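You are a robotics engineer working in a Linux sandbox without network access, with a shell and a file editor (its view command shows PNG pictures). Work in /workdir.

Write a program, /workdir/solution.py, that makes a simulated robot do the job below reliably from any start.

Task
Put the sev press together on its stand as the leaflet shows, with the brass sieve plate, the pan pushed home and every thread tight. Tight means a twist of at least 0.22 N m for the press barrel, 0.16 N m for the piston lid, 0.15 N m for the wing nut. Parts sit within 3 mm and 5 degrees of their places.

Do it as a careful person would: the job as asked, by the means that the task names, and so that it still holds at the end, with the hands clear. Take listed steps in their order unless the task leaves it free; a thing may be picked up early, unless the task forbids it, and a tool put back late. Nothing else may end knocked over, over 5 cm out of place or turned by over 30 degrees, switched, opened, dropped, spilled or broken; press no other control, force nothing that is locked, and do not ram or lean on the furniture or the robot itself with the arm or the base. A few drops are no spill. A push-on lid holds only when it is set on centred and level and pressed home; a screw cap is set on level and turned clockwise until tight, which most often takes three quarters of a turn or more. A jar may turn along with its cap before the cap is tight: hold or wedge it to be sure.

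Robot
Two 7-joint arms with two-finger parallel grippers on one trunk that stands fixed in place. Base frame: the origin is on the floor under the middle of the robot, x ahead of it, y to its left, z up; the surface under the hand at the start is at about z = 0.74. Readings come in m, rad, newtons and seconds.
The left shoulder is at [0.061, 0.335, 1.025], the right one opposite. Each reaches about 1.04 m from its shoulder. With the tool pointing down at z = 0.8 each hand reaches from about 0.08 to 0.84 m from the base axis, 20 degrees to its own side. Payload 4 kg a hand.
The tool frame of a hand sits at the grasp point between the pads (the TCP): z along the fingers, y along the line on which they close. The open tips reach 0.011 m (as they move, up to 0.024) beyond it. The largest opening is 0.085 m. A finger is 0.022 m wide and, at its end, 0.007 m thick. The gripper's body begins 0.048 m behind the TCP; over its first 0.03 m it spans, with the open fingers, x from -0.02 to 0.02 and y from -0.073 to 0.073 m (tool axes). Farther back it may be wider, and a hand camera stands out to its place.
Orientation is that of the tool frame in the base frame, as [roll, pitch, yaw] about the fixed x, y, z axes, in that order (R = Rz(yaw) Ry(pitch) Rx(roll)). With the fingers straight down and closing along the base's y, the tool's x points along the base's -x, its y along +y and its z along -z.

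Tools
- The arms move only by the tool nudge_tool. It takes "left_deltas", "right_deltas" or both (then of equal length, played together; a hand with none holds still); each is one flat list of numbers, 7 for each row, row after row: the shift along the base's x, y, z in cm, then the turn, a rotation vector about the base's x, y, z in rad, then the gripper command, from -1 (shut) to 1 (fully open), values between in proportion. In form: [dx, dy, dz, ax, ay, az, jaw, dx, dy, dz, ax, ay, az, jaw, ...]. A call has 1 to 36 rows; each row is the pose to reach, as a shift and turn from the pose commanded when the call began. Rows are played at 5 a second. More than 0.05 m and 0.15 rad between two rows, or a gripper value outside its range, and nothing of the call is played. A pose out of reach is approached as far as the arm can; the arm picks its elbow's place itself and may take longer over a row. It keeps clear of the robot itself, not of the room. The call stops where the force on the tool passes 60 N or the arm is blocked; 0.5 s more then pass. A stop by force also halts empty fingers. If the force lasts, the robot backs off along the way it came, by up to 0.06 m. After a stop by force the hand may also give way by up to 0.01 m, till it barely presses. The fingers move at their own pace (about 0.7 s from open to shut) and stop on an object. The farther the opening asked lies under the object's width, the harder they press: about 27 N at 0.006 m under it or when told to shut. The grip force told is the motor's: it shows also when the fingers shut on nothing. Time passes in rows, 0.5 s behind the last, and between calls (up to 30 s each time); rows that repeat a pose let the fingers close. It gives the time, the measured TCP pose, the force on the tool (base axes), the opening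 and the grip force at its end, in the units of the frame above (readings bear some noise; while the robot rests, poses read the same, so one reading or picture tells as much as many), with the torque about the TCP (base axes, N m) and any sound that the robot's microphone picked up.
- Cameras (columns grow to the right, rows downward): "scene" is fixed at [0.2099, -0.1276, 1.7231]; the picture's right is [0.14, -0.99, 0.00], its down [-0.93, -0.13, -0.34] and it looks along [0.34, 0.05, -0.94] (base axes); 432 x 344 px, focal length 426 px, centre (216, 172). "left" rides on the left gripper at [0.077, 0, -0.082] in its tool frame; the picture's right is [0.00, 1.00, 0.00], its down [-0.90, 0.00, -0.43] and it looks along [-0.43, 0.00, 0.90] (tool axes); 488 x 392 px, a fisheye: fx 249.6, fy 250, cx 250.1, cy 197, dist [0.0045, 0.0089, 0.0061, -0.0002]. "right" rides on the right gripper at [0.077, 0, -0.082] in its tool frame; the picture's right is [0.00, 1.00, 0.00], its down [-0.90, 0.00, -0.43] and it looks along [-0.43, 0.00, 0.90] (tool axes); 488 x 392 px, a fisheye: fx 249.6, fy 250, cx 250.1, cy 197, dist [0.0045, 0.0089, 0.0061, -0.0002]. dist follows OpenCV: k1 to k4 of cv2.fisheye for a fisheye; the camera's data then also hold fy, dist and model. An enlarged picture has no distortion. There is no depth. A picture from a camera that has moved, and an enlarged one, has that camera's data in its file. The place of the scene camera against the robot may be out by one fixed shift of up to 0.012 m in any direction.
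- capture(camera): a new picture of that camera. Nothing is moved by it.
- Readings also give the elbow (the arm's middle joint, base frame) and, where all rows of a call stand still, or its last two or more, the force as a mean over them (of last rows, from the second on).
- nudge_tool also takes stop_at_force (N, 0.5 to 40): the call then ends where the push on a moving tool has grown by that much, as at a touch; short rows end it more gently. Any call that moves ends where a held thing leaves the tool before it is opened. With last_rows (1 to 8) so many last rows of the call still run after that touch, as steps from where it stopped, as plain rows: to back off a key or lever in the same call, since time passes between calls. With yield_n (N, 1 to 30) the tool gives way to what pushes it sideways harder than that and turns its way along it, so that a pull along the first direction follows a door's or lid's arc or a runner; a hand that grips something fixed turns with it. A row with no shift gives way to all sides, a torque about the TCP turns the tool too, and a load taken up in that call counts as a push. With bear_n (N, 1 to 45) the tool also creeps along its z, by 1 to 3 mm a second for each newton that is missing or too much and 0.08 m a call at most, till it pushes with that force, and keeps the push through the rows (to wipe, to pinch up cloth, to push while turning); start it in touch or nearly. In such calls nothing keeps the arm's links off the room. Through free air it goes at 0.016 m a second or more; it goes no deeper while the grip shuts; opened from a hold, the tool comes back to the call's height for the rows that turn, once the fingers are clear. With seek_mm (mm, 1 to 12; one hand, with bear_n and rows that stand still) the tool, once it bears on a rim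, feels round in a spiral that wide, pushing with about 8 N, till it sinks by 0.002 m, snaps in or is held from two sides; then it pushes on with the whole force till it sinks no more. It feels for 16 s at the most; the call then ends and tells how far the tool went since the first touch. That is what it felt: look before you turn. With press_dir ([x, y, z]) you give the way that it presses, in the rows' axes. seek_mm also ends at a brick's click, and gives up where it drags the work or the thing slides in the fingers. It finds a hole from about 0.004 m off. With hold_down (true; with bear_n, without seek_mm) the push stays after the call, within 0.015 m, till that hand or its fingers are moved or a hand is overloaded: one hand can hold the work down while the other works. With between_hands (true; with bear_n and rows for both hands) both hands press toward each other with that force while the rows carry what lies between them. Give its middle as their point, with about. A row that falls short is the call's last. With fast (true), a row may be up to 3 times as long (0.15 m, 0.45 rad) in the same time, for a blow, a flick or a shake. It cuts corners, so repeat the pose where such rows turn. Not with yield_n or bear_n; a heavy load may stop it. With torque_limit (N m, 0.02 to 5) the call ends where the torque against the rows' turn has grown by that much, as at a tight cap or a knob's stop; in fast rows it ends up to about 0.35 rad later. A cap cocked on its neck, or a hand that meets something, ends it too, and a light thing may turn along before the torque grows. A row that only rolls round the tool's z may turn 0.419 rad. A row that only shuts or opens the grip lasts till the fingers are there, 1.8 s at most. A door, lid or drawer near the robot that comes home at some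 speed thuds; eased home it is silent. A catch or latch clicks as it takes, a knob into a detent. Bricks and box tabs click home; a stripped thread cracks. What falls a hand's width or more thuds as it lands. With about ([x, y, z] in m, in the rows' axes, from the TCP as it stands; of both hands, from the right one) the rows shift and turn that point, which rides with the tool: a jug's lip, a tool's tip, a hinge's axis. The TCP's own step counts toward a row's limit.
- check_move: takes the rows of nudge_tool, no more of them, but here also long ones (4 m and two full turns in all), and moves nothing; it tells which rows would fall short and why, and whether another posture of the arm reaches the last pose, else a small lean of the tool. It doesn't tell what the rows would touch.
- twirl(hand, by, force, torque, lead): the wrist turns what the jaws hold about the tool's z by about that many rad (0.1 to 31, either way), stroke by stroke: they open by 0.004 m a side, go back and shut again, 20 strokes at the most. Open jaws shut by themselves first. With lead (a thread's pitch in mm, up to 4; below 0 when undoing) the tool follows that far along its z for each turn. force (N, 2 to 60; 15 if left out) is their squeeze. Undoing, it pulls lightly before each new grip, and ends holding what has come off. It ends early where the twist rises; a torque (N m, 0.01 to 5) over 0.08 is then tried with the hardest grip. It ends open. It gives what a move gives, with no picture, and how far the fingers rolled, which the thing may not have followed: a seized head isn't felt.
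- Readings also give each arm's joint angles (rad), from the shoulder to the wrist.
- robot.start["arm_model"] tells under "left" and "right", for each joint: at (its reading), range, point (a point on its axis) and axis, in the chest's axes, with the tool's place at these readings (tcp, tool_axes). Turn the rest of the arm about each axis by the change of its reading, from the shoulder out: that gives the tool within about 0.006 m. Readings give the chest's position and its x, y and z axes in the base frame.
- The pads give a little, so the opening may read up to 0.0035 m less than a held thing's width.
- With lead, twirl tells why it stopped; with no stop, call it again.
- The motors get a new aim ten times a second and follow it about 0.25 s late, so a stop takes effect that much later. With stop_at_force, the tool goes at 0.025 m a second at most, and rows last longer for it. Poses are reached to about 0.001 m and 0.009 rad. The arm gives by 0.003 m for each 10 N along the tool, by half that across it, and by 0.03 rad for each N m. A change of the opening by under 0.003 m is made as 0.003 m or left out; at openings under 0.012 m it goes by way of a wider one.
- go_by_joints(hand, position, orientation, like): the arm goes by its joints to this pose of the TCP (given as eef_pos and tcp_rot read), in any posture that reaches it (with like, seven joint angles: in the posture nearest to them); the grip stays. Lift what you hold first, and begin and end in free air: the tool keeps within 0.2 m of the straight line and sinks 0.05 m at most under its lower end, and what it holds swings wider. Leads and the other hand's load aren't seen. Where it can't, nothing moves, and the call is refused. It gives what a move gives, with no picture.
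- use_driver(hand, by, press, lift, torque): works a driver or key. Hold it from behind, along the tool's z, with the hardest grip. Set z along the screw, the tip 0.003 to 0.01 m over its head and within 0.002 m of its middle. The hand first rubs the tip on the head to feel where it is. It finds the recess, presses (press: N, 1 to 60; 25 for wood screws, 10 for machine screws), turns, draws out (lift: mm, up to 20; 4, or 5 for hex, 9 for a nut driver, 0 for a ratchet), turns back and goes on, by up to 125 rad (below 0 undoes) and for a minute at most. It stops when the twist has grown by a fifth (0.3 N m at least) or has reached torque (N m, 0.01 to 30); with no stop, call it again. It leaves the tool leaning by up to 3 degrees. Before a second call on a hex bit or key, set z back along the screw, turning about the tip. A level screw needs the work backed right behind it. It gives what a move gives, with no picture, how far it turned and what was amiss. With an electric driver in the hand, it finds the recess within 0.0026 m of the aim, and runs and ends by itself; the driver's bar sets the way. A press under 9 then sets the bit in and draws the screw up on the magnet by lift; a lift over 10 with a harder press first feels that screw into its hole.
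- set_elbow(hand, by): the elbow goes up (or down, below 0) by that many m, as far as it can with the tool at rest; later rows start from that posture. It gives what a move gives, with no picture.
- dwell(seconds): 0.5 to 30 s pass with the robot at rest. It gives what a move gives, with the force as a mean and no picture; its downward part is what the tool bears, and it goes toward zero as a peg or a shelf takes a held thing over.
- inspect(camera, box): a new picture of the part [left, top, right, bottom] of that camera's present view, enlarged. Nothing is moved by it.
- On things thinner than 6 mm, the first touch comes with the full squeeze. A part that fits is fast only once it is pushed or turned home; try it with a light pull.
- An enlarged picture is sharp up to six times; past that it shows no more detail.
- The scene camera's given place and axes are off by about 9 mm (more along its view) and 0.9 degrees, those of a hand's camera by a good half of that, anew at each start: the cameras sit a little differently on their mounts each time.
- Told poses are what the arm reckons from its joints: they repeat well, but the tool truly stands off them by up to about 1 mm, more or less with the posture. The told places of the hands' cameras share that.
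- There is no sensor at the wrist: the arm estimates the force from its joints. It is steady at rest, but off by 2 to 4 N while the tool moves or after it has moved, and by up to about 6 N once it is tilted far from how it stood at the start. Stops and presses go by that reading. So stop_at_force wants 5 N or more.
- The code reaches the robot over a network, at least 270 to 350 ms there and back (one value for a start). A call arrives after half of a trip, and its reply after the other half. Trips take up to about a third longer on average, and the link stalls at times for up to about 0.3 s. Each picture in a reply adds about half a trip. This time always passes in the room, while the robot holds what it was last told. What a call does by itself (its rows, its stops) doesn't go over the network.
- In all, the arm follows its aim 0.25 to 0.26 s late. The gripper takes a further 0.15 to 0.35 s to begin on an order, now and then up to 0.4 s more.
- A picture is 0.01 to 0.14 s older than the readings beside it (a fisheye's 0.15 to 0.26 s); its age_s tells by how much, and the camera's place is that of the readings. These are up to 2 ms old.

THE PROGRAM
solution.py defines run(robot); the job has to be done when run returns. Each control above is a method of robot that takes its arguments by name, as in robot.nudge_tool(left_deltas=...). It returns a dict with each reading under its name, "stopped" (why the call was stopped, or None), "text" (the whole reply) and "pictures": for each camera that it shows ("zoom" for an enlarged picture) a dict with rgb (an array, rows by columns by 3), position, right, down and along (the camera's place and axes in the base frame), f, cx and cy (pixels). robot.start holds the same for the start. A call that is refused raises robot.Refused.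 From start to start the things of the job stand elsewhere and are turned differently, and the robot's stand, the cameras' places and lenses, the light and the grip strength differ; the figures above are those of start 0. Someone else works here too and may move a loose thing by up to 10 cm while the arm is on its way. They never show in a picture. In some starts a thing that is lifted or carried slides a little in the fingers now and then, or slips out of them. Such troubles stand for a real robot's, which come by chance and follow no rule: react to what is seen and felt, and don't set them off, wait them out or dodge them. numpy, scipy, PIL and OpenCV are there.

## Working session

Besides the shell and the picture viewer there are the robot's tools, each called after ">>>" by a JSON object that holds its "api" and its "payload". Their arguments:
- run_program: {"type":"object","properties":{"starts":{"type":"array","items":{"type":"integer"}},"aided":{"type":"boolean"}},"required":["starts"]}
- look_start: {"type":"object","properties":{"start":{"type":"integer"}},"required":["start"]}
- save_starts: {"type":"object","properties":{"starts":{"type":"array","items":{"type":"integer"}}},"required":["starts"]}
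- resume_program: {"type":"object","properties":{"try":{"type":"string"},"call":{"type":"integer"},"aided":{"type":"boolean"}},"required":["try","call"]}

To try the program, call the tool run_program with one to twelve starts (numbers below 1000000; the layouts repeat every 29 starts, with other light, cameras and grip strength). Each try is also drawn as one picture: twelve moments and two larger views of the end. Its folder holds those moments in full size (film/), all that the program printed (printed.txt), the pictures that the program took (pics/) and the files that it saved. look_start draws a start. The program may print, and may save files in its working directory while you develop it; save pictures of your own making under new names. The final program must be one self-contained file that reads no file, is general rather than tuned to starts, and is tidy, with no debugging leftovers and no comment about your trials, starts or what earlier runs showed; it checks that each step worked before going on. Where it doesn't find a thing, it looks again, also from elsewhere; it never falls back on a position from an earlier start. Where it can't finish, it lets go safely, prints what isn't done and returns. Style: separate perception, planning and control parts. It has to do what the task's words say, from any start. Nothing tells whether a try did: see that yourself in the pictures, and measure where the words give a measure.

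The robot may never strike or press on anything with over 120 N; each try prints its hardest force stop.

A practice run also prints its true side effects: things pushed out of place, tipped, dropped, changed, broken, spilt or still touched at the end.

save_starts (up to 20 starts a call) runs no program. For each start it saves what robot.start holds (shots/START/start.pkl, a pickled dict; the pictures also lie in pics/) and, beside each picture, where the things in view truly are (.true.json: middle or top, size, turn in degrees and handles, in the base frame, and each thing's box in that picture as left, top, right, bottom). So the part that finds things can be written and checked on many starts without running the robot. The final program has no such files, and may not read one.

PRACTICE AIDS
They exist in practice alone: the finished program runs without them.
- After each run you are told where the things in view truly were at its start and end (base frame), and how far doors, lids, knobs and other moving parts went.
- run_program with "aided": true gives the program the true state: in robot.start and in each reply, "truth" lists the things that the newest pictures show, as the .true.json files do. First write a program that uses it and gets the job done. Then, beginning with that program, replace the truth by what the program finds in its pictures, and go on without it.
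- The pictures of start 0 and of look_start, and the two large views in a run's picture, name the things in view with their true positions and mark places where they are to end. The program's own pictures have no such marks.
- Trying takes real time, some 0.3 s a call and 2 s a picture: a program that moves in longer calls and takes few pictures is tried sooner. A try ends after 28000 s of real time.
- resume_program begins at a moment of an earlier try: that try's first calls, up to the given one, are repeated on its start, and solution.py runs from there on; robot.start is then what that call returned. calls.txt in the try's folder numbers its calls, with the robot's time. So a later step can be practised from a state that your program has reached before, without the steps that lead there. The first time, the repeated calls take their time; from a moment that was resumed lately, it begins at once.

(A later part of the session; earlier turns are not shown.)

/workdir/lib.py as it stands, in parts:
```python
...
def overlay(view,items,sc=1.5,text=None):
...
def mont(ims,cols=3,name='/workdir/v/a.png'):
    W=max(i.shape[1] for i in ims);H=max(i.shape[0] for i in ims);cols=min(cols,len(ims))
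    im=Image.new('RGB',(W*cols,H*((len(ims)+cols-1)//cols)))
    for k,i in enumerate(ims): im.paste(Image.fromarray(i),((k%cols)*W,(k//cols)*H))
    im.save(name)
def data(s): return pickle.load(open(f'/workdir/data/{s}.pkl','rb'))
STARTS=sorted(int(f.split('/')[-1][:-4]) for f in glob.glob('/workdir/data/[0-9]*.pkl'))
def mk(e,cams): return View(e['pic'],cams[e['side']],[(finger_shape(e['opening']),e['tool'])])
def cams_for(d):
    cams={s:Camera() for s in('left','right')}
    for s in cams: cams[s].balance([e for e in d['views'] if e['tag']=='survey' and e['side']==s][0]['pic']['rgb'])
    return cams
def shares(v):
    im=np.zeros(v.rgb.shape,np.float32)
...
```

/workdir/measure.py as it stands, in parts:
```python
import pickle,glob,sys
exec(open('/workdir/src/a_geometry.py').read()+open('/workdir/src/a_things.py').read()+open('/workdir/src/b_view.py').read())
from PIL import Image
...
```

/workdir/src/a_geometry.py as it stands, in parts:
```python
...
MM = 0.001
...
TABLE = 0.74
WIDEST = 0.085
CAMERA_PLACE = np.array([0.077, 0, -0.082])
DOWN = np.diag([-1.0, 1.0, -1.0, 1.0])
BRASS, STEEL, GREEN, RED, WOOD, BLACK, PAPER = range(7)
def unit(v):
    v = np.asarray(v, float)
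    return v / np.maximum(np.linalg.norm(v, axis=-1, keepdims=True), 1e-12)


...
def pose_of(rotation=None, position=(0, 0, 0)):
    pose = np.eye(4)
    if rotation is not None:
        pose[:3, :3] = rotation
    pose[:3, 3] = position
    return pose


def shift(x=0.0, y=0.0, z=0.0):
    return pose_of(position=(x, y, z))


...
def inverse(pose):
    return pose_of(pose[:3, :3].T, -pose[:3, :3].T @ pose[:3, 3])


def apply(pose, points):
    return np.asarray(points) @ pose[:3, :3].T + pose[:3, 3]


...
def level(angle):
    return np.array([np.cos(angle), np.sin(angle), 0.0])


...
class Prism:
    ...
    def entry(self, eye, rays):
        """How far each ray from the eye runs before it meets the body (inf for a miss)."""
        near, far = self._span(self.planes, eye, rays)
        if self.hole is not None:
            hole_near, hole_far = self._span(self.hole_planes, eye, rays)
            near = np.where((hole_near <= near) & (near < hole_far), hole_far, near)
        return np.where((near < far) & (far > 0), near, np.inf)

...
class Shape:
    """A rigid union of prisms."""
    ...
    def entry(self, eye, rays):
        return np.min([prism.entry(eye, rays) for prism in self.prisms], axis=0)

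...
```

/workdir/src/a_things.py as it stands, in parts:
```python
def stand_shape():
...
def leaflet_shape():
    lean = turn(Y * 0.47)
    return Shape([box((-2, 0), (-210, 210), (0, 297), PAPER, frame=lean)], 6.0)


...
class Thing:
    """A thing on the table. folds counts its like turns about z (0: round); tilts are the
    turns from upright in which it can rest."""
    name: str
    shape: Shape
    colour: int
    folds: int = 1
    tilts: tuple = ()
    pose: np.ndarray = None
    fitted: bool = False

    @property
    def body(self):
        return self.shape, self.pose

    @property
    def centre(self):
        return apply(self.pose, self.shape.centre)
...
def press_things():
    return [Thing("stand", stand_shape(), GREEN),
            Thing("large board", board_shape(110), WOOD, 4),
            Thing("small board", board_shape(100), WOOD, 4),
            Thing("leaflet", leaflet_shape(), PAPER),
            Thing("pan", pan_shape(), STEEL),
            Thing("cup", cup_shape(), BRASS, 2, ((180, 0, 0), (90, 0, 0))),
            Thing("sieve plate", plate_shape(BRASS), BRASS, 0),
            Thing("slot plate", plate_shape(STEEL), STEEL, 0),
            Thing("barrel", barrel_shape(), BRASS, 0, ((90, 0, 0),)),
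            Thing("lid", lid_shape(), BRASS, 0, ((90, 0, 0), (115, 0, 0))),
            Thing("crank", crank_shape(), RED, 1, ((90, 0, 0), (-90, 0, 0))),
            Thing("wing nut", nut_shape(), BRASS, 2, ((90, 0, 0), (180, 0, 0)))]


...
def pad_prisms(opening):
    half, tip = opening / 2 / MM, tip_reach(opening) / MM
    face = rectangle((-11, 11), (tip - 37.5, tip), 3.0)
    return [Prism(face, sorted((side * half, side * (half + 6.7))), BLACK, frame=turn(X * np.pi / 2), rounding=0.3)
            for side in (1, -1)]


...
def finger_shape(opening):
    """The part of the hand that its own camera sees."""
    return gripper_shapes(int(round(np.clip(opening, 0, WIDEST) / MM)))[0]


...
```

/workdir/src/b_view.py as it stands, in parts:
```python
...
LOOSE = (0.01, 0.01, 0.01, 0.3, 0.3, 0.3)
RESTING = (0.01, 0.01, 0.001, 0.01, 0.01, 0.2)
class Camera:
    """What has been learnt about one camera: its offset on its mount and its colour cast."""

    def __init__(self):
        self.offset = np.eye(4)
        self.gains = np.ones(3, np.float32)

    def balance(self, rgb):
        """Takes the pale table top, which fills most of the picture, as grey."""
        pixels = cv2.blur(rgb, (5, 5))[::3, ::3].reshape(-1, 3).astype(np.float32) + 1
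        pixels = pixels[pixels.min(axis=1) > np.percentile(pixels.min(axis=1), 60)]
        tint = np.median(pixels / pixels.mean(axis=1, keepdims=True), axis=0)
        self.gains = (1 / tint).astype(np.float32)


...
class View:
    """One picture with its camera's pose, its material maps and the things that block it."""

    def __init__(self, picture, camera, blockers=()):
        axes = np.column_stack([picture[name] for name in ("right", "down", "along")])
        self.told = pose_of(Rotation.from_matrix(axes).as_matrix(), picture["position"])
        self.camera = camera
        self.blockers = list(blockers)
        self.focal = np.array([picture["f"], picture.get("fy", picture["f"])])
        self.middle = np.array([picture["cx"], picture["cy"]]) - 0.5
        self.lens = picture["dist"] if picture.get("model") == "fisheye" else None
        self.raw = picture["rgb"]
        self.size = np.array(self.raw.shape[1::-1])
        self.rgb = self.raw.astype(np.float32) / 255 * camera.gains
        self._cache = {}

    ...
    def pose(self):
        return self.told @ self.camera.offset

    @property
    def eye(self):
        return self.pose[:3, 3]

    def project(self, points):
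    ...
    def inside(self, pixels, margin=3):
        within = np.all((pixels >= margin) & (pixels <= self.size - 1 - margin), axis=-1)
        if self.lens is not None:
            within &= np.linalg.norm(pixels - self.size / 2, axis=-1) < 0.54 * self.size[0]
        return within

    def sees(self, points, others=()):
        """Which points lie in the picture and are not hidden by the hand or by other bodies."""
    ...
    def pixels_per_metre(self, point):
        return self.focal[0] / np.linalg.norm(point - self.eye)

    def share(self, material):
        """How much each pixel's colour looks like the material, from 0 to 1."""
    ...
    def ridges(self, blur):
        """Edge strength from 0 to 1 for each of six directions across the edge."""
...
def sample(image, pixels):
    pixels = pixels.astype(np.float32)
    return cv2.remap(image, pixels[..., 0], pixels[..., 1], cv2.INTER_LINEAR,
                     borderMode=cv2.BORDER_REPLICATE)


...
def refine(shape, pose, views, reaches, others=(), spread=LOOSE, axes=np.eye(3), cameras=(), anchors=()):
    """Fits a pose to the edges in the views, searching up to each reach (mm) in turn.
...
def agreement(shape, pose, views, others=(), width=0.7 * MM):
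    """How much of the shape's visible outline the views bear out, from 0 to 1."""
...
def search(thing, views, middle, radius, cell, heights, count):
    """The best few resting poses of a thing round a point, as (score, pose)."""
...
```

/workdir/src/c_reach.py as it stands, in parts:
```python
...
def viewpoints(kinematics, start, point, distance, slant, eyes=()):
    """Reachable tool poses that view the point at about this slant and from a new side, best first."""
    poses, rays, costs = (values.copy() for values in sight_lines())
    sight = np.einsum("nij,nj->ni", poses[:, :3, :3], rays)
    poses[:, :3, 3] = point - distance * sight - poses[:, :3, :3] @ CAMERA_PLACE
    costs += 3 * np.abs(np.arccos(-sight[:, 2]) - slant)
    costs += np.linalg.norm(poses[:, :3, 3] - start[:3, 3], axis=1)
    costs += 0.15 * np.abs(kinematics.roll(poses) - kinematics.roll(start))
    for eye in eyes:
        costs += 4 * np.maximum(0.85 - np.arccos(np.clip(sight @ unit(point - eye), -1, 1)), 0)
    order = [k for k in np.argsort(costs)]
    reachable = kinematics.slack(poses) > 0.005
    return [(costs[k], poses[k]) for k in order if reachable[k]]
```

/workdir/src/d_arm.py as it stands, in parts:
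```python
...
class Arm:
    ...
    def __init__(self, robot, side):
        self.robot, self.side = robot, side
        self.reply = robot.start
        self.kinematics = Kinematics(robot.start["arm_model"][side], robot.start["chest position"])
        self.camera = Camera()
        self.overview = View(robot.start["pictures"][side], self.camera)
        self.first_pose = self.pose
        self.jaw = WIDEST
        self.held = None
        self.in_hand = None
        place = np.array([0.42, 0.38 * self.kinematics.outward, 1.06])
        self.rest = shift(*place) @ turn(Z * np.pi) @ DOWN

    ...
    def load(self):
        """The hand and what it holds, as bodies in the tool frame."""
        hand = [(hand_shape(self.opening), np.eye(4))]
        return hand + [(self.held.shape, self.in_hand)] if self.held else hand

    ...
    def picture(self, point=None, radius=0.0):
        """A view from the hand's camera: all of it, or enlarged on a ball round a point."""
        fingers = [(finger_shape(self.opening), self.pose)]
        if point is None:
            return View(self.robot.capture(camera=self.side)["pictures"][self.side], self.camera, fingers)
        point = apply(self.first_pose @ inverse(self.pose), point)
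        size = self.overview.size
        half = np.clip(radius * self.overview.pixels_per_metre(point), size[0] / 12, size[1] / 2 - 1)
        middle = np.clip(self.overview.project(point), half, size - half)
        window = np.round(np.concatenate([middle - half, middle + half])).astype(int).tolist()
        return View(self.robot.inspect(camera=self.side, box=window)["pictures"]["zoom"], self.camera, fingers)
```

View /workdir/v/a.png

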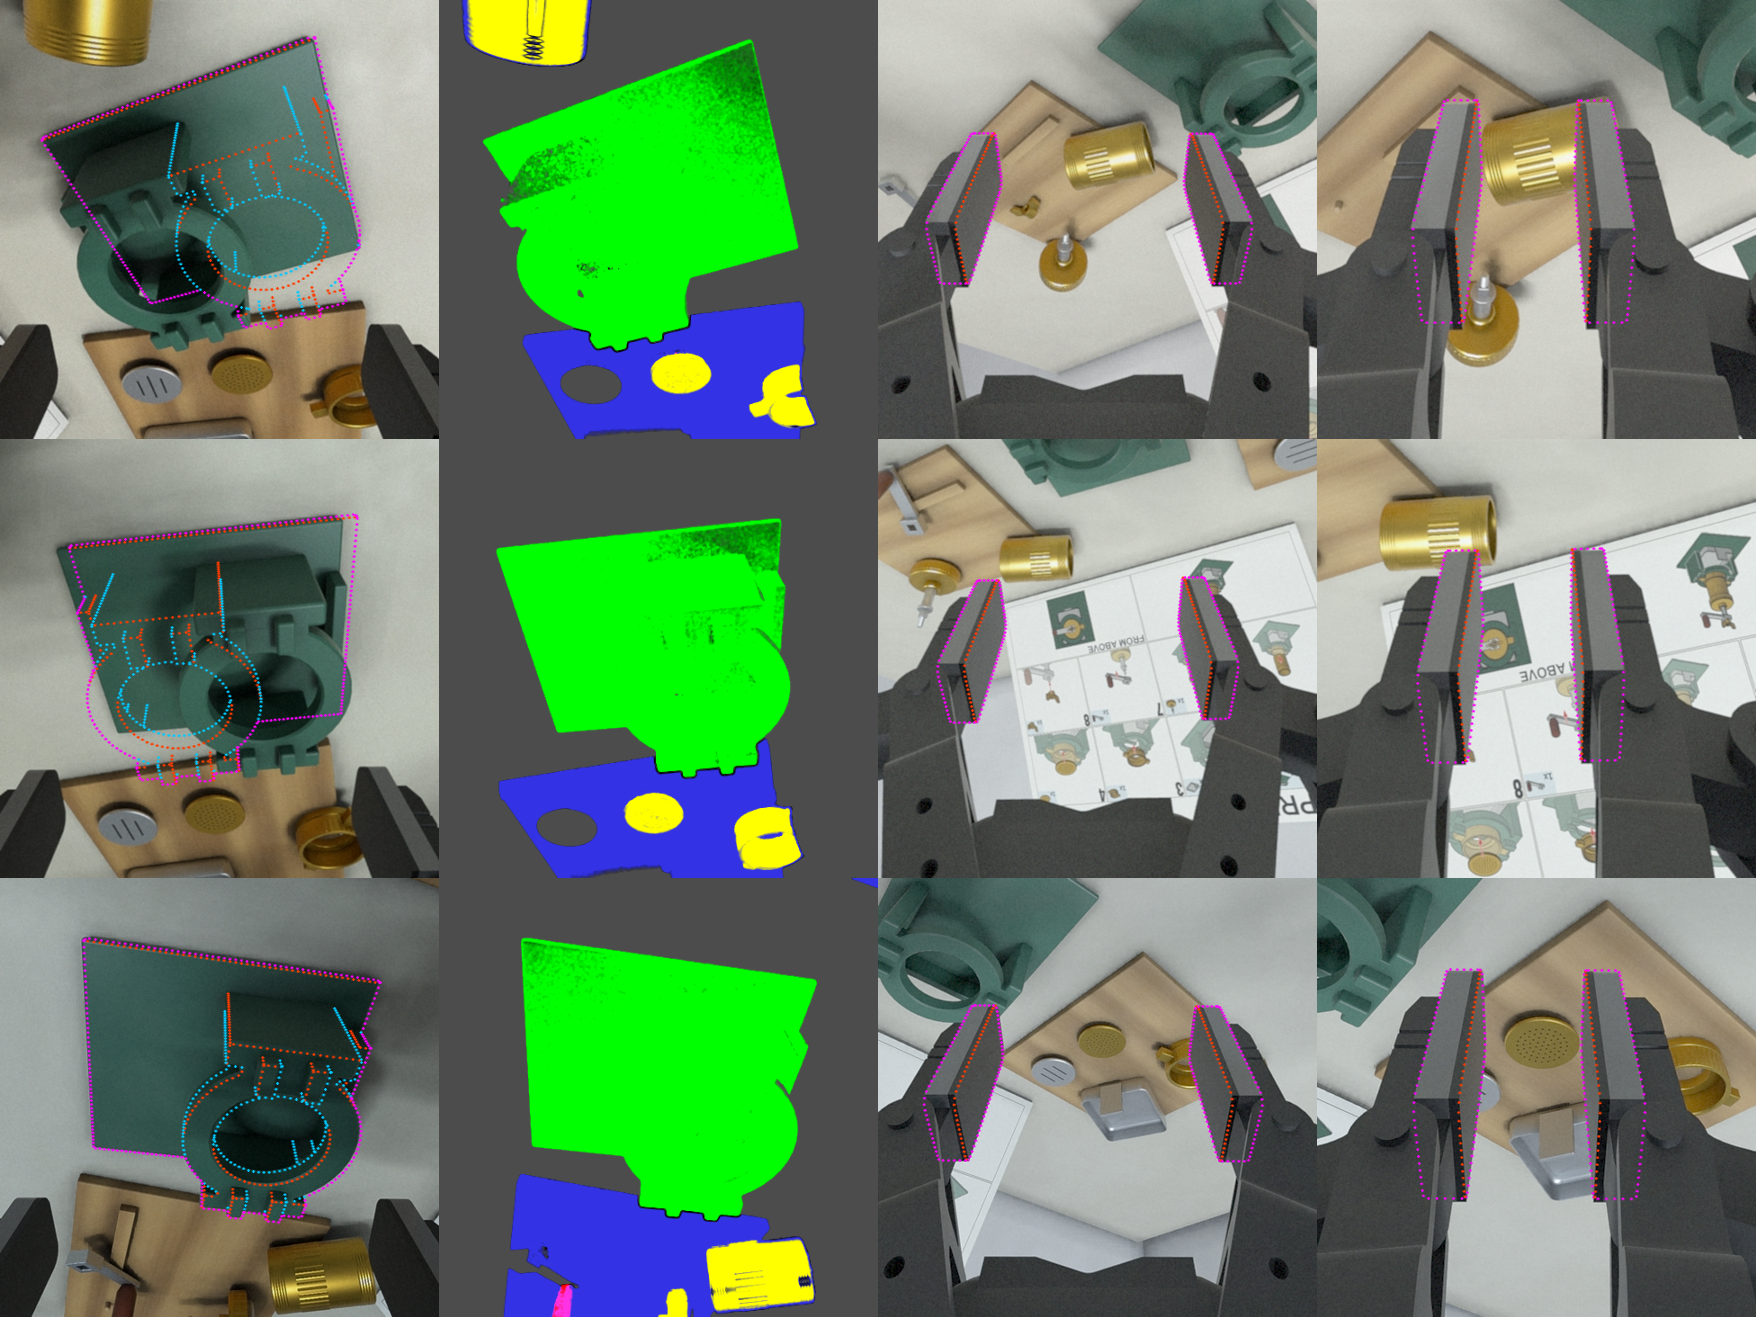

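```bash
cd /workdir && cat >> src/b_view.py <<'E'


def sightings(thing, views, area):
    """Likely poses of a thing in overview pictures of an area (two corners), best first."""
    cell = float(np.clip(thing.shape.radius / 15, 0.002, 0.005))
    line = np.arange(-1, 1, 0.004 / (0.03 + thing.shape.radius)) * (0.03 + thing.shape.radius)
    patch = np.array(list(itertools.product(line, line, [0])))
    found = []
    for x, y in itertools.product(*(np.arange(low + 0.03, high + 0.03, 0.06) for low, high in zip(*area))):
        middle = np.array([x, y, TABLE + 0.015])
        ring = middle + 0.05 * np.array([level(angle) for angle in range(6)])
        view = max(views, key=lambda v: v.sees(ring).sum() ** 2 * v.pixels_per_metre(middle))
        pixels = view.project(middle + patch)[None]
        traces = sample(view.share(thing.colour), pixels) * sample(view.ridges(1).max(axis=0), pixels)
        if view.sees(ring).sum() >= 3 and np.sum(traces * view.inside(pixels) > 0.25) >= 3:
            found += search(thing, [view], middle, 0.032, cell, [thing.lift / 2], 1)
    kept = []
    for score, pose in sorted(found, key=lambda entry: -entry[0]):
        centre = apply(pose, thing.shape.centre)
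        if all(np.linalg.norm(centre - apply(other, thing.shape.centre)) > 0.03 for other in kept):
            kept.append(pose)
    return kept


def recognise(thing, views, middle, others=(), radius=0.016):
    """The pose near a point that fits close views best, with its agreement."""
    cell = float(np.clip(thing.shape.radius / 20, 0.0015, 0.005))
    heights = np.linspace(0, thing.lift, 1 + round(thing.lift / 0.005))
    reaches = (3 * cell / MM, 2 * cell / MM, 2.5, 1.5, 1.2)
    spread = LOOSE if thing.lift else RESTING
    poses = [refine(thing.shape, pose, views, reaches, others, spread)
             for _, pose in search(thing, views, middle, radius, cell, heights, 5)]
    width = 0.7 * MM + thing.shape.radius / 150
    return max(((agreement(thing.shape, pose, views, others, width), pose) for pose in poses),
               key=lambda entry: entry[0])
E
python3 - <<'E'
t=open('/workdir/src/a_things.py').read()
t=t.replace('''turns from upright in which it can rest."""''','''turns from upright in which it can rest; lift is how high above the table it may rest."""''')
t=t.replace("    tilts: tuple = ()\n","    tilts: tuple = ()\n    lift: float = 0.02\n")
t=t.replace('stand_shape(), GREEN)','stand_shape(), GREEN, lift=0)').replace('WOOD, 4)','WOOD, 4, lift=0)').replace('leaflet_shape(), PAPER)','leaflet_shape(), PAPER, lift=0)')
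open('/workdir/src/a_things.py','w').write(t)
E
cat >> lib.py <<'E'
NAMES={'stand':'press stand','large board':'cup and plate board','small board':'barrel board','leaflet':'press leaflet','pan':'catch pan','cup':'lugged cup','sieve plate':'brass sieve plate','slot plate':'steel slot plate','barrel':'press barrel','lid':'piston lid','crank':'crank','wing nut':'wing nut'}
def calibrated(s):
    d=data(s); cams=cams_for(d); cal=pickle.load(open('/workdir/data/cal.pkl','rb'))[s]
    for k in cams: cams[k].offset=cal[0][k]
    return d,cams,cal[1]
E
cat > t1.py <<'E'
from lib import *
out={}
for s in STARTS:
    d=data(s); cams=cams_for(d); T={t.name:t for t in press_things()}; st=T['stand']; tr=d['truth']['press stand']
    line=f'{s}'
    for side in cams:
        t0=time.time()
        vs=[mk(e,cams) for e in d['views'] if e['tag']=='cal' and e['side']==side]
        sv=[mk(e,cams) for e in d['views'] if e['tag']=='survey' and e['side']==side]
        pads=[(View(e['pic'],cams[side]),Shape(pad_prisms(e['opening']),1.5),e['tool']) for e in d['views'] if e['tag']=='pads' and e['side']==side]
        c=apply(sightings(st,sv,((0.3,-0.6),(0.95,0.5)))[0],st.shape.centre)
        best=(0,)
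        for sc,pose in search(st,vs,c,0.025,0.007,[0],3):
            cams[side].offset=np.eye(4)
            pose=refine(st.shape,pose,vs,(16,12,9,6,4,3),spread=RESTING,cameras=[cams[side]],anchors=pads)
            pose=refine(st.shape,pose,vs,(2,1.5,1,1),spread=(.01,.01,.002,.005,.005,.2),cameras=[cams[side]],anchors=pads)
            a=agreement(st.shape,pose,vs); line+=f' {sc:.2f}>{a:.2f}'
            if a>best[0]: best=(a,pose,cams[side].offset)
        a,pose,cams[side].offset=best
        m=np.array([(inverse(e['tool'])@View(e['pic'],cams[side]).told)[:3,3] for e in d['views'] if e['side']==side])
        line+=f" sight {np.linalg.norm((c-tr['centre'])[:2])*1e3:.0f} dpos {((apply(pose,[.0275,0,.037])-tr['centre'])*1e3).round(1)} mount sd {m.std(0).max()*1e3:.2f} {time.time()-t0:.1f}s |"
    print(line)
    out[s]=({k:c.offset for k,c in cams.items()},pose)
pickle.dump(out,open('data/cal.pkl','wb'))
E
python3 t1.py 2>&1 | sed 's/  */ /g'
```

```text
0 0.41>0.51 0.30>0.15 0.30>0.25 sight 6 dpos [-1.7 -0.2 -0.4] mount sd 1.06 4.7s | 0.45>0.51 0.27>0.24 0.25>0.09 sight 9 dpos [-0.4 0. -0.6] mount sd 0.59 4.5s |
2 0.41>0.57 0.38>0.29 0.25>0.21 sight 2 dpos [ 0. 0.1 -2.2] mount sd 0.98 4.3s | 0.39>0.54 0.32>0.25 0.25>0.19 sight 8 dpos [-0.4 -0.7 -1.3] mount sd 0.74 3.9s |
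4 0.52>0.52 0.30>0.27 0.30>0.16 sight 1 dpos [-0.8 1.8 -1.3] mount sd 0.82 4.4s | 0.42>0.52 0.32>0.12 0.27>0.23 sight 4 dpos [1.1 1.3 0.1] mount sd 0.55 3.7s |
6 0.59>0.58 0.33>0.29 0.30>0.21 sight 7 dpos [-1.4 -0.8 -0.4] mount sd 0.96 4.7s | 0.36>0.53 0.27>0.17 0.26>0.13 sight 8 dpos [ 0.7 -0.2 -0.4] mount sd 0.69 4.2s |
7 0.43>0.52 0.35>0.24 0.26>0.20 sight 5 dpos [-1.6 0.3 -1.9] mount sd 1.05 4.0s | 0.45>0.53 0.36>0.24 0.26>0.06 sight 3 dpos [ 0.9 0.8 -0.5] mount sd 0.69 3.9s |
8 0.53>0.52 0.36>0.27 0.28>0.16 sight 5 dpos [ 0.9 1. -0.2] mount sd 1.03 4.3s | 0.49>0.56 0.34>0.27 0.27>0.14 sight 4 dpos [ 1.1 -0.1 1. ] mount sd 0.67 4.1s |
13 0.46>0.52 0.38>0.26 0.25>0.14 sight 2 dpos [-0.6 -0.9 -1.2] mount sd 1.02 4.2s | 0.48>0.57 0.35>0.26 0.30>0.16 sight 6 dpos [-1. 0.1 0.7] mount sd 0.60 4.0s |
17 0.43>0.58 0.29>0.29 0.24>0.08 sight 5 dpos [ 0.3 0.8 -1.9] mount sd 1.09 4.3s | 0.63>0.57 0.31>0.28 0.28>0.20 sight 2 dpos [ 1.1 -0.2 -0.8] mount sd 0.55 3.8s |
18 0.49>0.57 0.35>0.27 0.25>0.16 sight 7 dpos [-0.9 1.4 -1.7] mount sd 0.99 4.2s | 0.57>0.60 0.40>0.27 0.28>0.15 sight 0 dpos [ 0.1 -0. 0.3] mount sd 0.54 4.0s |
19 0.36>0.51 0.26>0.21 0.26>0.06 sight 6 dpos [ 0.4 0.2 -1.3] mount sd 0.83 3.7s | 0.38>0.50 0.27>0.24 0.26>0.11 sight 12 dpos [-0.3 -0.5 -0.9] mount sd 0.50 4.0s |
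20 0.56>0.54 0.33>0.27 0.27>0.15 sight 2 dpos [ 0.9 1.6 -1.8] mount sd 0.90 4.4s | 0.41>0.57 0.32>0.24 0.25>0.15 sight 9 dpos [ 0.2 -0.7 0.3] mount sd 0.60 4.1s |
21 0.37>0.46 0.27>0.19 0.24>0.10 sight 11 dpos [ 1. -1.1 -1.7] mount sd 1.21 4.0s | 0.45>0.51 0.31>0.25 0.25>0.14 sight 3 dpos [-0.6 0.4 -0.4] mount sd 0.74 4.0s |
23 0.34>0.54 0.26>0.25 0.22>0.08 sight 6 dpos [-1.6 -0.4 -1.4] mount sd 1.00 4.8s | 0.37>0.58 0.27>0.18 0.21>0.22 sight 8 dpos [-0.7 0.8 -0.2] mount sd 0.54 4.3s |
25 0.50>0.56 0.36>0.27 0.25>0.21 sight 4 dpos [-0.1 0.5 -1.1] mount sd 1.05 4.4s | 0.34>0.56 0.27>0.29 0.24>0.10 sight 13 dpos [ 0.7 -0.3 -0.2] mount sd 0.55 4.2s |
```

```bash
cd /workdir && python3 - <<'E' | sed 's/  */ /g'
from lib import *
for s in STARTS[:5]:
  d=data(s); cams=cams_for(d)
  for side in cams:
    es=[e for e in d['views'] if e['side']==side]
    A=np.vstack([np.hstack([e['tool'][:3,:3],np.eye(3)[:,:2]]) for e in es]); b=np.concatenate([np.array(e['pic']['position'])-e['tool'][:3,3] for e in es])
    x=np.linalg.lstsq(A,b,rcond=None)[0]; r=(b-A@x).reshape(-1,3)
    rv=np.array([Rotation.from_matrix((inverse(e['tool'])@View(e['pic'],cams[side]).told)[:3,:3]).as_rotvec() for e in es if e['tag']=='survey'])
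    print(s,side,(x*1e3).round(2),(r.std(0)*1e3).round(2),rv.round(4).tolist())
d=data(0)
for e in d['views']:
    if e['side']=='left':
        print(e['tag'][:6],((np.array(e['pic']['position'])-apply(e['tool'],CAMERA_PLACE))*1e3).round(1),e['tool'][:3,3].round(2),e['tool'][:3,0].round(1))
E
```

```text
0 left [ 76.99 -0. -79.93 -1.28 -0.18] [0.18 0.41 0.25] [[-0.35, -0.3498, 1.5425], [-0.3537, -0.3529, 1.5407]]
0 right [ 7.691e+01 5.000e-02 -8.181e+01 1.100e-01 6.200e-01] [0.3 0.3 0.26] [[-0.3499, -0.3473, 1.5391], [-0.3493, -0.3507, 1.5413]]
2 left [ 7.714e+01 -3.000e-02 -7.992e+01 9.200e-01 7.300e-01] [0.31 0.39 0.34] [[-0.3476, -0.3512, 1.5453], [-0.3515, -0.3551, 1.5447]]
2 right [ 7.699e+01 -8.000e-02 -8.178e+01 1.000e-02 -7.900e-01] [0.26 0.32 0.38] [[-0.3498, -0.349, 1.5425], [-0.3532, -0.3506, 1.5437]]
4 left [ 7.709e+01 -5.000e-02 -8.041e+01 -4.700e-01 9.700e-01] [0.32 0.23 0.34] [[-0.3503, -0.349, 1.5442], [-0.3536, -0.3511, 1.543]]
4 right [ 7.688e+01 -5.000e-02 -8.190e+01 5.300e-01 -1.100e-01] [0.31 0.34 0.22] [[-0.3477, -0.3495, 1.5397], [-0.3497, -0.351, 1.5406]]
6 left [ 77.1 -0.13 -79.59 -0.86 -0.89] [0.2 0.33 0.23] [[-0.3476, -0.3504, 1.5415], [-0.3482, -0.3516, 1.5429]]
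6 right [ 76.85 -0.09 -81.93 -0.31 0.75] [0.28 0.32 0.26] [[-0.3509, -0.3486, 1.5425], [-0.3506, -0.3477, 1.5438]]
7 left [ 7.703e+01 -1.000e-02 -7.974e+01 -1.420e+00 2.600e-01] [0.32 0.36 0.41] [[-0.3488, -0.349, 1.5438], [-0.3483, -0.3493, 1.5433]]
7 right [ 7.685e+01 6.000e-02 -8.187e+01 4.300e-01 7.700e-01] [0.25 0.3 0.23] [[-0.3483, -0.3507, 1.5407], [-0.3483, -0.3499, 1.5428]]
survey [-1.2 -0.4 -1.9] [0.56 0.27 1.04] [0. 1. 0.]
survey [-1. -0.1 -2.5] [0.53 0.02 1.04] [0. 1. 0.]
cal [-1.1 -0.4 -2. ] [0.57 0.01 0.91] [-0.3 0.9 -0.2]
cal [-1. -0.4 -2.1] [ 0.54 -0.05 0.98] [0.9 0.3 0.2]
cal [-1.1 0.7 -1.7] [0.63 0.02 0.89] [ 0.9 -0.5 -0. ]
cal [-1.3 -0.2 -1.7] [0.58 0.03 0.9 ] [ 0. -1. -0.]
cal [-1. 0.7 -2.1] [0.56 0.04 0.92] [-0.9 -0.3 -0.2]
cal [-0.6 -0.3 -1.9] [0.46 0.02 0.97] [-0.8 -0.5 -0.4]
pads [-0.7 -0.2 -1.8] [0.46 0.02 0.97] [-0.8 -0.5 -0.4]
pads [-0.7 -0.2 -1.8] [0.46 0.02 0.97] [-0.8 -0.5 -0.4]
catch [-1.5 -0. -2.5] [0.59 0.22 0.89] [-0. -1. 0.]
catch [-1.3 -0.2 -2.1] [0.64 0.3 0.89] [0.9 0.5 0. ]
lugged [-1. 0. -2.1] [0.51 0.25 0.88] [1. 0.3 0. ]
lugged [-1.5 0.4 -1.7] [0.51 0.1 0.88] [ 1. -0.3 -0. ]
brass [-1.5 -0.2 -2.1] [0.6 0.05 0.88] [ 1. -0.3 0. ]
brass [-0.9 -0.8 -2.7] [0.59 0.2 0.88] [1. 0.3 0. ]
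steel [-1.4 -0.4 -2.1] [0.63 0.18 0.87] [ 0.7 0.7 -0. ]
```

```bash
cd /workdir && python3 - <<'E' | sed 's/  */ /g'
from lib import *
d=data(0); cams=cams_for(d)
for e in d['views']:
    if e['side']=='left':
        p=e['pic']; R=e['tool'][:3,:3].T
        print(e['tag'][:6],(R@p['right']).round(4),(R@p['along']).round(4),p['f'],p['cx'],p['cy'],p['rgb'].shape,e['q'])
print({k:v for k,v in p.items() if k!='rgb'})
E
```

```text
survey [-2.e-04 1.e+00 -1.e-04] [-4.315e-01 1.000e-04 9.021e-01] 249.6 250.1 197.0 (392, 488, 3) [ 0.236 0.476 0.195 1.255 -0.087 1.419 -1.616]
survey [ 1.2e-03 1.0e+00 -2.0e-04] [-4.355e-01 7.000e-04 9.001e-01] 249.6 250.1 197.0 (392, 488, 3) [ 0.654 0.632 0.157 0.988 -0.091 1.527 -2.093]
cal [ 4.0e-04 1.0e+00 -1.9e-03] [-0.4304 0.0018 0.9026] 481.7 245.2 256.5 (488, 488, 3) [ 0.557 0.707 0.141 1.309 -0.288 1.012 -2.152]
cal [ 0.0025 1. -0.0012] [-0.4313 0.0022 0.9021] 595.8 244.1 381.9 (488, 488, 3) [ 0.717 0.693 -0.059 1.086 0.218 1.265 -1.077]
cal [4.5e-03 1.0e+00 9.0e-04] [-0.4287 0.0012 0.9035] 384.0 62.6 256.5 (488, 488, 3) [ 0.382 0.967 -0.305 0.84 0.251 1.365 -0.086]
cal [ 2.0e-04 1.0e+00 -1.1e-03] [-0.429 0.001 0.9034] 344.0 240.5 393.3 (488, 488, 3) [ 0.431 0.819 -0.185 1.086 0.145 1.246 0.963]
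cal [-0.0026 1. 0.0017] [-0.4304 -0.0028 0.9026] 383.2 440.3 356.3 (488, 488, 3) [ 0.476 0.663 -0.236 1.382 0.356 1.014 2.049]
cal [-8.e-04 1.e+00 1.e-04] [-4.273e-01 -4.000e-04 9.041e-01] 562.2 490.3 389.0 (488, 488, 3) [ 0.829 0.487 -0.105 1.545 0.503 1.108 1.47 ]
pads [ 0.0016 1. -0. ] [-4.288e-01 6.000e-04 9.034e-01] 429.1 244.1 70.8 (488, 488, 3) [ 0.826 0.489 -0.106 1.541 0.501 1.108 1.473]
pads [ 1.6e-03 1.0e+00 -1.0e-04] [-4.288e-01 8.000e-04 9.034e-01] 681.7 244.1 8.0 (488, 488, 3) [ 0.826 0.489 -0.106 1.541 0.501 1.108 1.473]
catch [-2.e-04 1.e+00 2.e-04] [-4.314e-01 -3.000e-04 9.021e-01] 521.7 455.0 249.7 (488, 488, 3) [ 0.206 0.693 0.019 1.382 -0.021 1.073 1.391]
catch [ 1.2e-03 1.0e+00 -7.0e-04] [-0.4312 0.0011 0.9022] 513.9 33.3 270.0 (488, 488, 3) [ 0.171 0.773 0.253 1.234 -0.19 1.154 -0.436]
lugged [ 2.1e-03 1.0e+00 -8.0e-04] [-0.4332 0.0016 0.9013] 673.6 -24.3 221.2 (488, 488, 3) [ 0.298 0.524 0.182 1.747 -0.119 0.88 -0.332]
lugged [ 0.0025 1.0001 -0.0034] [-0.4287 0.0043 0.9035] 668.3 471.2 252.3 (488, 488, 3) [ 0.492 0.621 0.028 1.555 -0.017 0.97 -0.194]
brass [ 1.3e-03 1.0e+00 -7.0e-04] [-0.4296 0.0012 0.903 ] 656.0 477.1 272.3 (488, 488, 3) [ 0.494 0.838 0.031 1.126 -0.028 1.175 -0.197]
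brass [-0.0019 1. 0.0026] [-0.4312 -0.0032 0.9023] 645.3 -18.0 275.6 (488, 488, 3) [ 0.323 0.717 0.155 1.379 -0.12 1.052 -0.417]
steel [ 2.8e-03 1.0e+00 -1.0e-04] [-0.4298 0.0014 0.9028] 662.8 -34.4 214.7 (488, 488, 3) [ 0.391 0.827 0.283 1.173 -0.222 1.178 -0.888]
{'position': array([0.6885, 0.2326, 0.9545]), 'right': array([ 0.7038, -0.7103, -0.0075]), 'down': array([-0.6379, -0.6366, 0.4335]), 'along': array([-0.3126, -0.3003, -0.9011]), 'f': 662.8, 'cx': -34.4, 'cy': 214.7, 'age_s': 0.233}
```

```bash
cd /workdir && cat > t2.py <<'E'
from lib import *
MOUNT=pose_of(np.column_stack([[0,1,0],unit([-0.9025,0,-0.4306]),unit([-0.4306,0,0.9025])]),CAMERA_PLACE)
S=stand_shape(); res={0:[],1:[]}; dp={0:[],1:[]}
for s in STARTS:
  for side in('left','right'):
    for mode in(0,1):
        d,cams,pose=calibrated(s); es=[e for e in d['views'] if e['side']==side and e['tag'] in('cal','pads')]
        vs=[mk(e,cams) for e in es]
        for v,e in zip(vs,es):
            if mode: v.told=e['tool']@MOUNT
        bias=np.mean([v.told[:3,3]-apply(e['tool'],CAMERA_PLACE) for v,e in zip(vs,es)],axis=0)
        for v in vs: v.told[:3,3]-=bias
        pads=[]
        for v,e in zip(vs[-2:],es[-2:]): v.blockers=[]; pads.append((v,Shape(pad_prisms(e['opening']),1.5),v.told@inverse(MOUNT)))
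        vs=vs[:-2]
        pose=refine(S,pose,vs,(6,4,3,2,1.5,1,1),spread=(.01,.01,.005,.005,.005,.2),cameras=[cams[side]],anchors=pads)
        dp[mode].append((apply(pose,[.0275,0,.037])-d['truth']['press stand']['centre'])*1e3)
        for v in vs:
            p=refine(S,pose,[v],(1.5,1,1),spread=(.002,.002,.002,.003,.003,.003))
            ray=unit(apply(pose,S.centre)-v.eye); dd=apply(p,S.centre)-apply(pose,S.centre)
            res[mode].append([np.linalg.norm(dd-(dd@ray)*ray),dd@ray])
for m in res: r=np.array(res[m])*1e3; print(m,'lateral rms',np.sqrt((r[:,0]**2).mean()).round(2),'depth mean/sd',r[:,1].mean().round(2),r[:,1].std().round(2),'dpos L',np.mean(dp[m][::2],0).round(2),np.std(dp[m][::2],0).round(2),'R',np.mean(dp[m][1::2],0).round(2),np.std(dp[m][1::2],0).round(2))
E
python3 t2.py
```

```text
0 lateral rms 0.26 depth mean/sd 0.14 0.48 dpos L [-0.23 -0.17 -0.25] [0.47 0.45 0.57] R [-0.02  0.11 -0.12] [0.57 0.52 0.54]
1 lateral rms 0.38 depth mean/sd 0.18 0.51 dpos L [-0.32  0.03 -0.05] [0.47 0.5  0.61] R [-0.04  0.07 -0.29] [0.57 0.59 0.55]
```

```bash
cd /workdir && python3 - <<'E'
t=open('src/b_view.py').read()
t=t.replace('''    """What has been learnt about one camera: its offset on its mount and its colour cast."""

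    def __init__(self):
        self.offset = np.eye(4)
''','''    """What has been learnt about one camera: its offset on its mount, how its told place differs
    from what the tool's readings give, and its colour cast."""

    def __init__(self):
        self.offset = np.eye(4)
        self.drift = np.zeros(3)
        self.count = 0
''')
t=t.replace('''    def balance(self, rgb):''','''    def compare(self, picture, tool):
        self.count += 1
        self.drift += (apply(tool, MOUNT[:3, 3]) - picture["position"] - self.drift) / self.count

    def balance(self, rgb):''')
t=t.replace('''    def __init__(self, picture, camera, blockers=()):''','''    def __init__(self, picture, camera, opening=None):''')
t=t.replace('''        self.blockers = list(blockers)
''','''        self.blockers = [] if opening is None else [(finger_shape(opening), self.tool)]
''')
t=t.replace('''        return self.told @ self.camera.offset
''','''        return shift(*self.camera.drift) @ self.told @ self.camera.offset

    @property
    def tool(self):
        """The tool's pose when the picture was taken; it is steadier than the readings."""
        return shift(*self.camera.drift) @ self.told @ inverse(MOUNT)
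''')
t=t.replace('''"""One picture with its camera's pose, its material maps and the things that block it."""''','''"""One picture with its camera's pose, its material maps and the fingers that block it."""''')
open('src/b_view.py','w').write(t)
g=open('src/a_geometry.py').read()
g=g.replace("CAMERA_PLACE = np.array([0.077, 0, -0.082])\n","MOUNT = np.array([[0, -0.90254, -0.43061, 0.077], [1, 0, 0, 0], [0, -0.43061, 0.90254, -0.082], [0, 0, 0, 1]])\n")
open('src/a_geometry.py','w').write(g)
t=open('src/c_reach.py').read().replace("@ CAMERA_PLACE","@ MOUNT[:3, 3]"); open('src/c_reach.py','w').write(t)
t=open('src/d_arm.py').read()
t=t[:t.index("        fingers = [(finger_shape")]+'''        if point is None:
            picture = self.robot.capture(camera=self.side)["pictures"][self.side]
        else:
            point = apply(self.overview.tool @ inverse(self.pose), point)
            size = self.overview.size
            half = np.clip(radius * self.overview.pixels_per_metre(point), size[0] / 12, size[1] / 2 - 1)
            middle = np.clip(self.overview.project(point), half, size - half)
            window = np.round(np.concatenate([middle - half, middle + half])).astype(int).tolist()
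            picture = self.robot.inspect(camera=self.side, box=window)["pictures"]["zoom"]
        self.camera.compare(picture, self.pose)
        return View(picture, self.camera, self.opening)
'''
t=t.replace("        self.first_pose = self.pose\n","")
open('src/d_arm.py','w').write(t)
t=open('lib.py').read()
t=t.replace("View(e['pic'],cams[e['side']],[(finger_shape(e['opening']),e['tool'])])","View(e['pic'],cams[e['side']],e['opening'])")
t=t.replace("    return cams\ndef shares","    for e in d['views']: cams[e['side']].compare(e['pic'],e['tool'])\n    return cams\ndef shares")
open('lib.py','w').write(t)
t=open('t1.py').read()
t=t.replace("1.5),e['tool'])","1.5),View(e['pic'],cams[side]).tool)").replace("(.01,.01,.002,.005,.005,.2)","(.01,.01,.001,.005,.005,.2)").replace("[0],3)","[0],1)")
open('t1.py','w').write(t)
E
python3 t1.py | sed 's/  */ /g' | cut -c1-200 | head -3
cat > t3.py <<'E'
from lib import *
things=press_things()
for s in map(int,sys.argv[1:]) if sys.argv[1:] else STARTS:
    d,cams,sp=calibrated(s); sv=[mk(e,cams) for e in d['views'] if e['tag']=='survey']; line=f'{s}:'; t0=time.time(); res={}
    for th in things[1:]:
        tr=d['truth'].get(NAMES[th.name])
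        if th.name in('leaflet',): continue
        c=sightings(th,sv,((0.3,-0.6),(0.92,0.48)))
        e=[np.linalg.norm((apply(p,th.shape.centre)-tr['centre'])[:2]) for p in c]
        k=int(np.argmin(e)) if e else -1
        line+=f' {th.name.split()[0]} #{k} {e[k]*1e3:.0f}'
        vs=[mk(x,cams) for x in d['views'] if x['tag']==NAMES[th.name]] or sv
        a,p=recognise(th,vs,apply(c[k],th.shape.centre)); res[th.name]=p
        line+=f" a{a:.2f} e{np.linalg.norm(apply(p,th.shape.centre)-tr['centre'])*1e3:.1f} t{np.degrees(np.arccos(p[2,2]))-tr['tilt']:.0f};"
    print(line,f'{time.time()-t0:.0f}s',flush=True); pickle.dump(res,open(f'data/found{s}.pkl','wb'))
E
export OMP_NUM_THREADS=1 OPENBLAS_NUM_THREADS=1; (python3 t3.py 0 2 4 6 7 8 13 > o1.txt &  python3 t3.py 17 18 19 20 21 23 25 > o2.txt; wait); cat o1.txt o2.txt
```

```text
0 0.37>0.52 sight 6 dpos [-0.6 -0.1 0.1] mount sd 1.06 3.9s | 0.44>0.51 sight 9 dpos [-0.4 -0.6 -0.4] mount sd 0.59 3.6s |
2 0.43>0.57 sight 2 dpos [-1. -0.7 -1.3] mount sd 0.98 3.7s | 0.40>0.54 sight 8 dpos [-0.5 0. -1.2] mount sd 0.74 3.3s |
4 0.54>0.53 sight 1 dpos [-0.4 0.7 -0.7] mount sd 0.82 3.8s | 0.42>0.52 sight 4 dpos [0.6 1.4 0.3] mount sd 0.55 3.0s |
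0: large #0 2 a0.51 e4.2 t0; small #1 2 a0.48 e2.2 t1; pan #0 3 a0.44 e1.2 t1; cup #0 2 a0.61 e1.4 t0; sieve #0 1 a0.72 e0.9 t1; slot #0 2 a0.72 e1.4 t1; barrel #1 3 a0.39 e0.5 t-1; lid #1 0 a0.47 e1.1 t-0; crank #0 2 a0.43 e0.8 t1; wing #5 1 a0.63 e0.8 t1; 35s
2: large #0 1 a0.49 e4.7 t0; small #0 1 a0.50 e3.9 t0; pan #0 3 a0.45 e1.8 t1; cup #0 1 a0.65 e0.7 t0; sieve #0 3 a0.65 e0.3 t0; slot #0 4 a0.75 e3.3 t2; barrel #1 3 a0.43 e0.6 t1; lid #1 12 a0.38 e0.3 t0; crank #0 2 a0.39 e1.3 t-1; wing #5 9 a0.48 e0.2 t-1; 37s
4: large #0 1 a0.49 e3.8 t0; small #0 1 a0.55 e2.9 t0; pan #0 1 a0.50 e0.7 t0; cup #0 1 a0.55 e0.8 t0; sieve #0 2 a0.63 e0.6 t1; slot #0 4 a0.74 e3.5 t2; barrel #1 1 a0.41 e1.5 t-1; lid #6 18 a0.37 e2.0 t0; crank #0 1 a0.43 e0.6 t1; wing #7 6 a0.47 e1.4 t-0; 35s
6: large #0 1 a0.51 e5.5 t0; small #0 4 a0.50 e4.7 t0; pan #0 1 a0.44 e0.9 t1; cup #0 1 a0.61 e1.1 t0; sieve #0 2 a0.66 e1.9 t2; slot #0 4 a0.76 e2.6 t1; barrel #0 4 a0.39 e1.3 t1; lid #0 3 a0.47 e1.2 t0; crank #0 6 a0.32 e15.6 t97; wing #8 19 a0.59 e0.8 t2; 37s
7: large #0 6 a0.56 e4.4 t0; small #0 1 a0.50 e2.9 t0; pan #0 2 a0.42 e0.8 t0; cup #0 2 a0.59 e0.7 t0; sieve #0 4 a0.65 e0.8 t0; slot #0 4 a0.72 e2.2 t1; barrel #0 1 a0.38 e0.6 t-0; lid #2 12 a0.43 e0.8 t-0; crank #0 6 a0.29 e7.9 t-10; wing #1 1 a0.59 e0.6 t-0; 37s
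8: large #0 1 a0.46 e3.6 t0; small #0 3 a0.47 e2.7 t0; pan #0 7 a0.43 e1.8 t0; cup #0 1 a0.57 e1.4 t0; sieve #0 2 a0.66 e2.1 t0; slot #0 5 a0.73 e2.0 t2; barrel #1 2 a0.47 e1.0 t-0; lid #2 1 a0.46 e1.2 t0; crank #0 5 a0.45 e1.4 t0; wing #4 4 a0.60 e1.7 t-0; 33s
13: large #0 2 a0.51 e4.4 t1; small #0 1 a0.51 e3.1 t1; pan #0 2 a0.41 e0.9 t1; cup #0 3 a0.63 e0.3 t0; sieve #0 3 a0.68 e0.7 t0; slot #0 2 a0.72 e0.9 t1; barrel #1 1 a0.49 e1.8 t0; lid #1 2 a0.40 e1.7 t-0; crank #0 5 a0.42 e1.5 t0; wing #2 1 a0.53 e1.9 t-0; 35s
17: large #0 1 a0.59 e3.2 t0; small #0 1 a0.51 e3.1 t1; pan #0 4 a0.46 e1.0 t1; cup #0 1 a0.64 e0.8 t0; sieve #0 5 a0.68 e0.9 t1; slot #0 8 a0.73 e1.5 t1; barrel #0 5 a0.50 e0.9 t1; lid #2 5 a0.47 e0.6 t0; crank #0 6 a0.46 e0.3 t0; wing #1 2 a0.64 e0.6 t-2; 34s
18: large #0 3 a0.59 e5.2 t0; small #0 1 a0.64 e4.3 t0; pan #0 4 a0.46 e0.9 t1; cup #0 1 a0.65 e0.9 t0; sieve #0 2 a0.69 e0.3 t1; slot #0 5 a0.74 e1.5 t1; barrel #0 2 a0.50 e0.6 t-0; lid #1 1 a0.46 e0.5 t-0; crank #0 2 a0.45 e0.9 t-0; wing #3 0 a0.60 e0.3 t0; 33s
19: large #0 3 a0.45 e5.5 t1; small #0 1 a0.54 e4.5 t0; pan #0 4 a0.48 e0.6 t0; cup #0 2 a0.64 e0.6 t0; sieve #0 3 a0.69 e1.3 t0; slot #0 3 a0.72 e1.8 t2; barrel #1 2 a0.40 e0.7 t25; lid #2 13 a0.33 e0.5 t-0; crank #0 1 a0.41 e0.7 t0; wing #5 3 a0.55 e0.8 t1; 35s
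20: large #0 2 a0.52 e3.3 t0; small #0 1 a0.53 e3.5 t0; pan #0 6 a0.46 e4.8 t5; cup #0 1 a0.63 e0.9 t0; sieve #0 5 a0.61 e1.4 t1; slot #0 6 a0.72 e1.5 t1; barrel #0 1 a0.50 e0.3 t-2; lid #1 1 a0.47 e1.5 t-0; crank #0 3 a0.33 e3.8 t-5; wing #1 5 a0.69 e0.8 t-0; 36s
21: large #0 1 a0.46 e4.0 t0; small #0 1 a0.48 e2.9 t0; pan #0 9 a0.46 e1.1 t0; cup #0 1 a0.30 e2.8 t157; sieve #0 4 a0.70 e1.0 t0; slot #0 5 a0.73 e1.0 t2; barrel #0 1 a0.42 e1.4 t0; lid #1 1 a0.49 e1.8 t0; crank #0 3 a0.47 e1.4 t0; wing #5 1 a0.51 e1.2 t0; 34s
23: large #0 1 a0.60 e5.0 t1; small #0 1 a0.49 e3.1 t0; pan #0 5 a0.47 e0.8 t0; cup #0 1 a0.66 e1.1 t0; sieve #0 3 a0.59 e0.6 t0; slot #0 4 a0.74 e0.8 t1; barrel #1 2 a0.41 e0.6 t0; lid #3 13 a0.39 e0.6 t-0; crank #0 2 a0.29 e8.4 t-3; wing #1 10 a0.53 e0.4 t0; 36s
25: large #0 2 a0.56 e2.9 t0; small #0 1 a0.46 e2.2 t0; pan #0 3 a0.52 e0.2 t0; cup #0 2 a0.63 e0.9 t0; sieve #0 4 a0.66 e0.8 t1; slot #0 5 a0.73 e2.3 t2; barrel #0 2 a0.40 e1.1 t0; lid #1 3 a0.42 e0.9 t-0; crank #0 11 a0.44 e1.0 t-1; wing #5 1 a0.53 e1.2 t0; 35s
```

```bash
cd /workdir && python3 - <<'E'
from lib import *
T={t.name:t for t in press_things()}; ims=[]
for s,n in ((6,'crank'),(7,'crank'),(20,'crank'),(23,'crank'),(21,'cup'),(20,'pan'),(19,'lid'),(0,'barrel')):
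    d,cams,sp=calibrated(s); p=pickle.load(open(f'data/found{s}.pkl','rb'))[n]
    for x in d['views']:
        if x['tag']==NAMES[n]: ims.append(overlay(mk(x,cams),[(T[n].shape,p)],0.9,f'{s} {n}'))
mont(ims,4)
E
```

```text
(no output)
```

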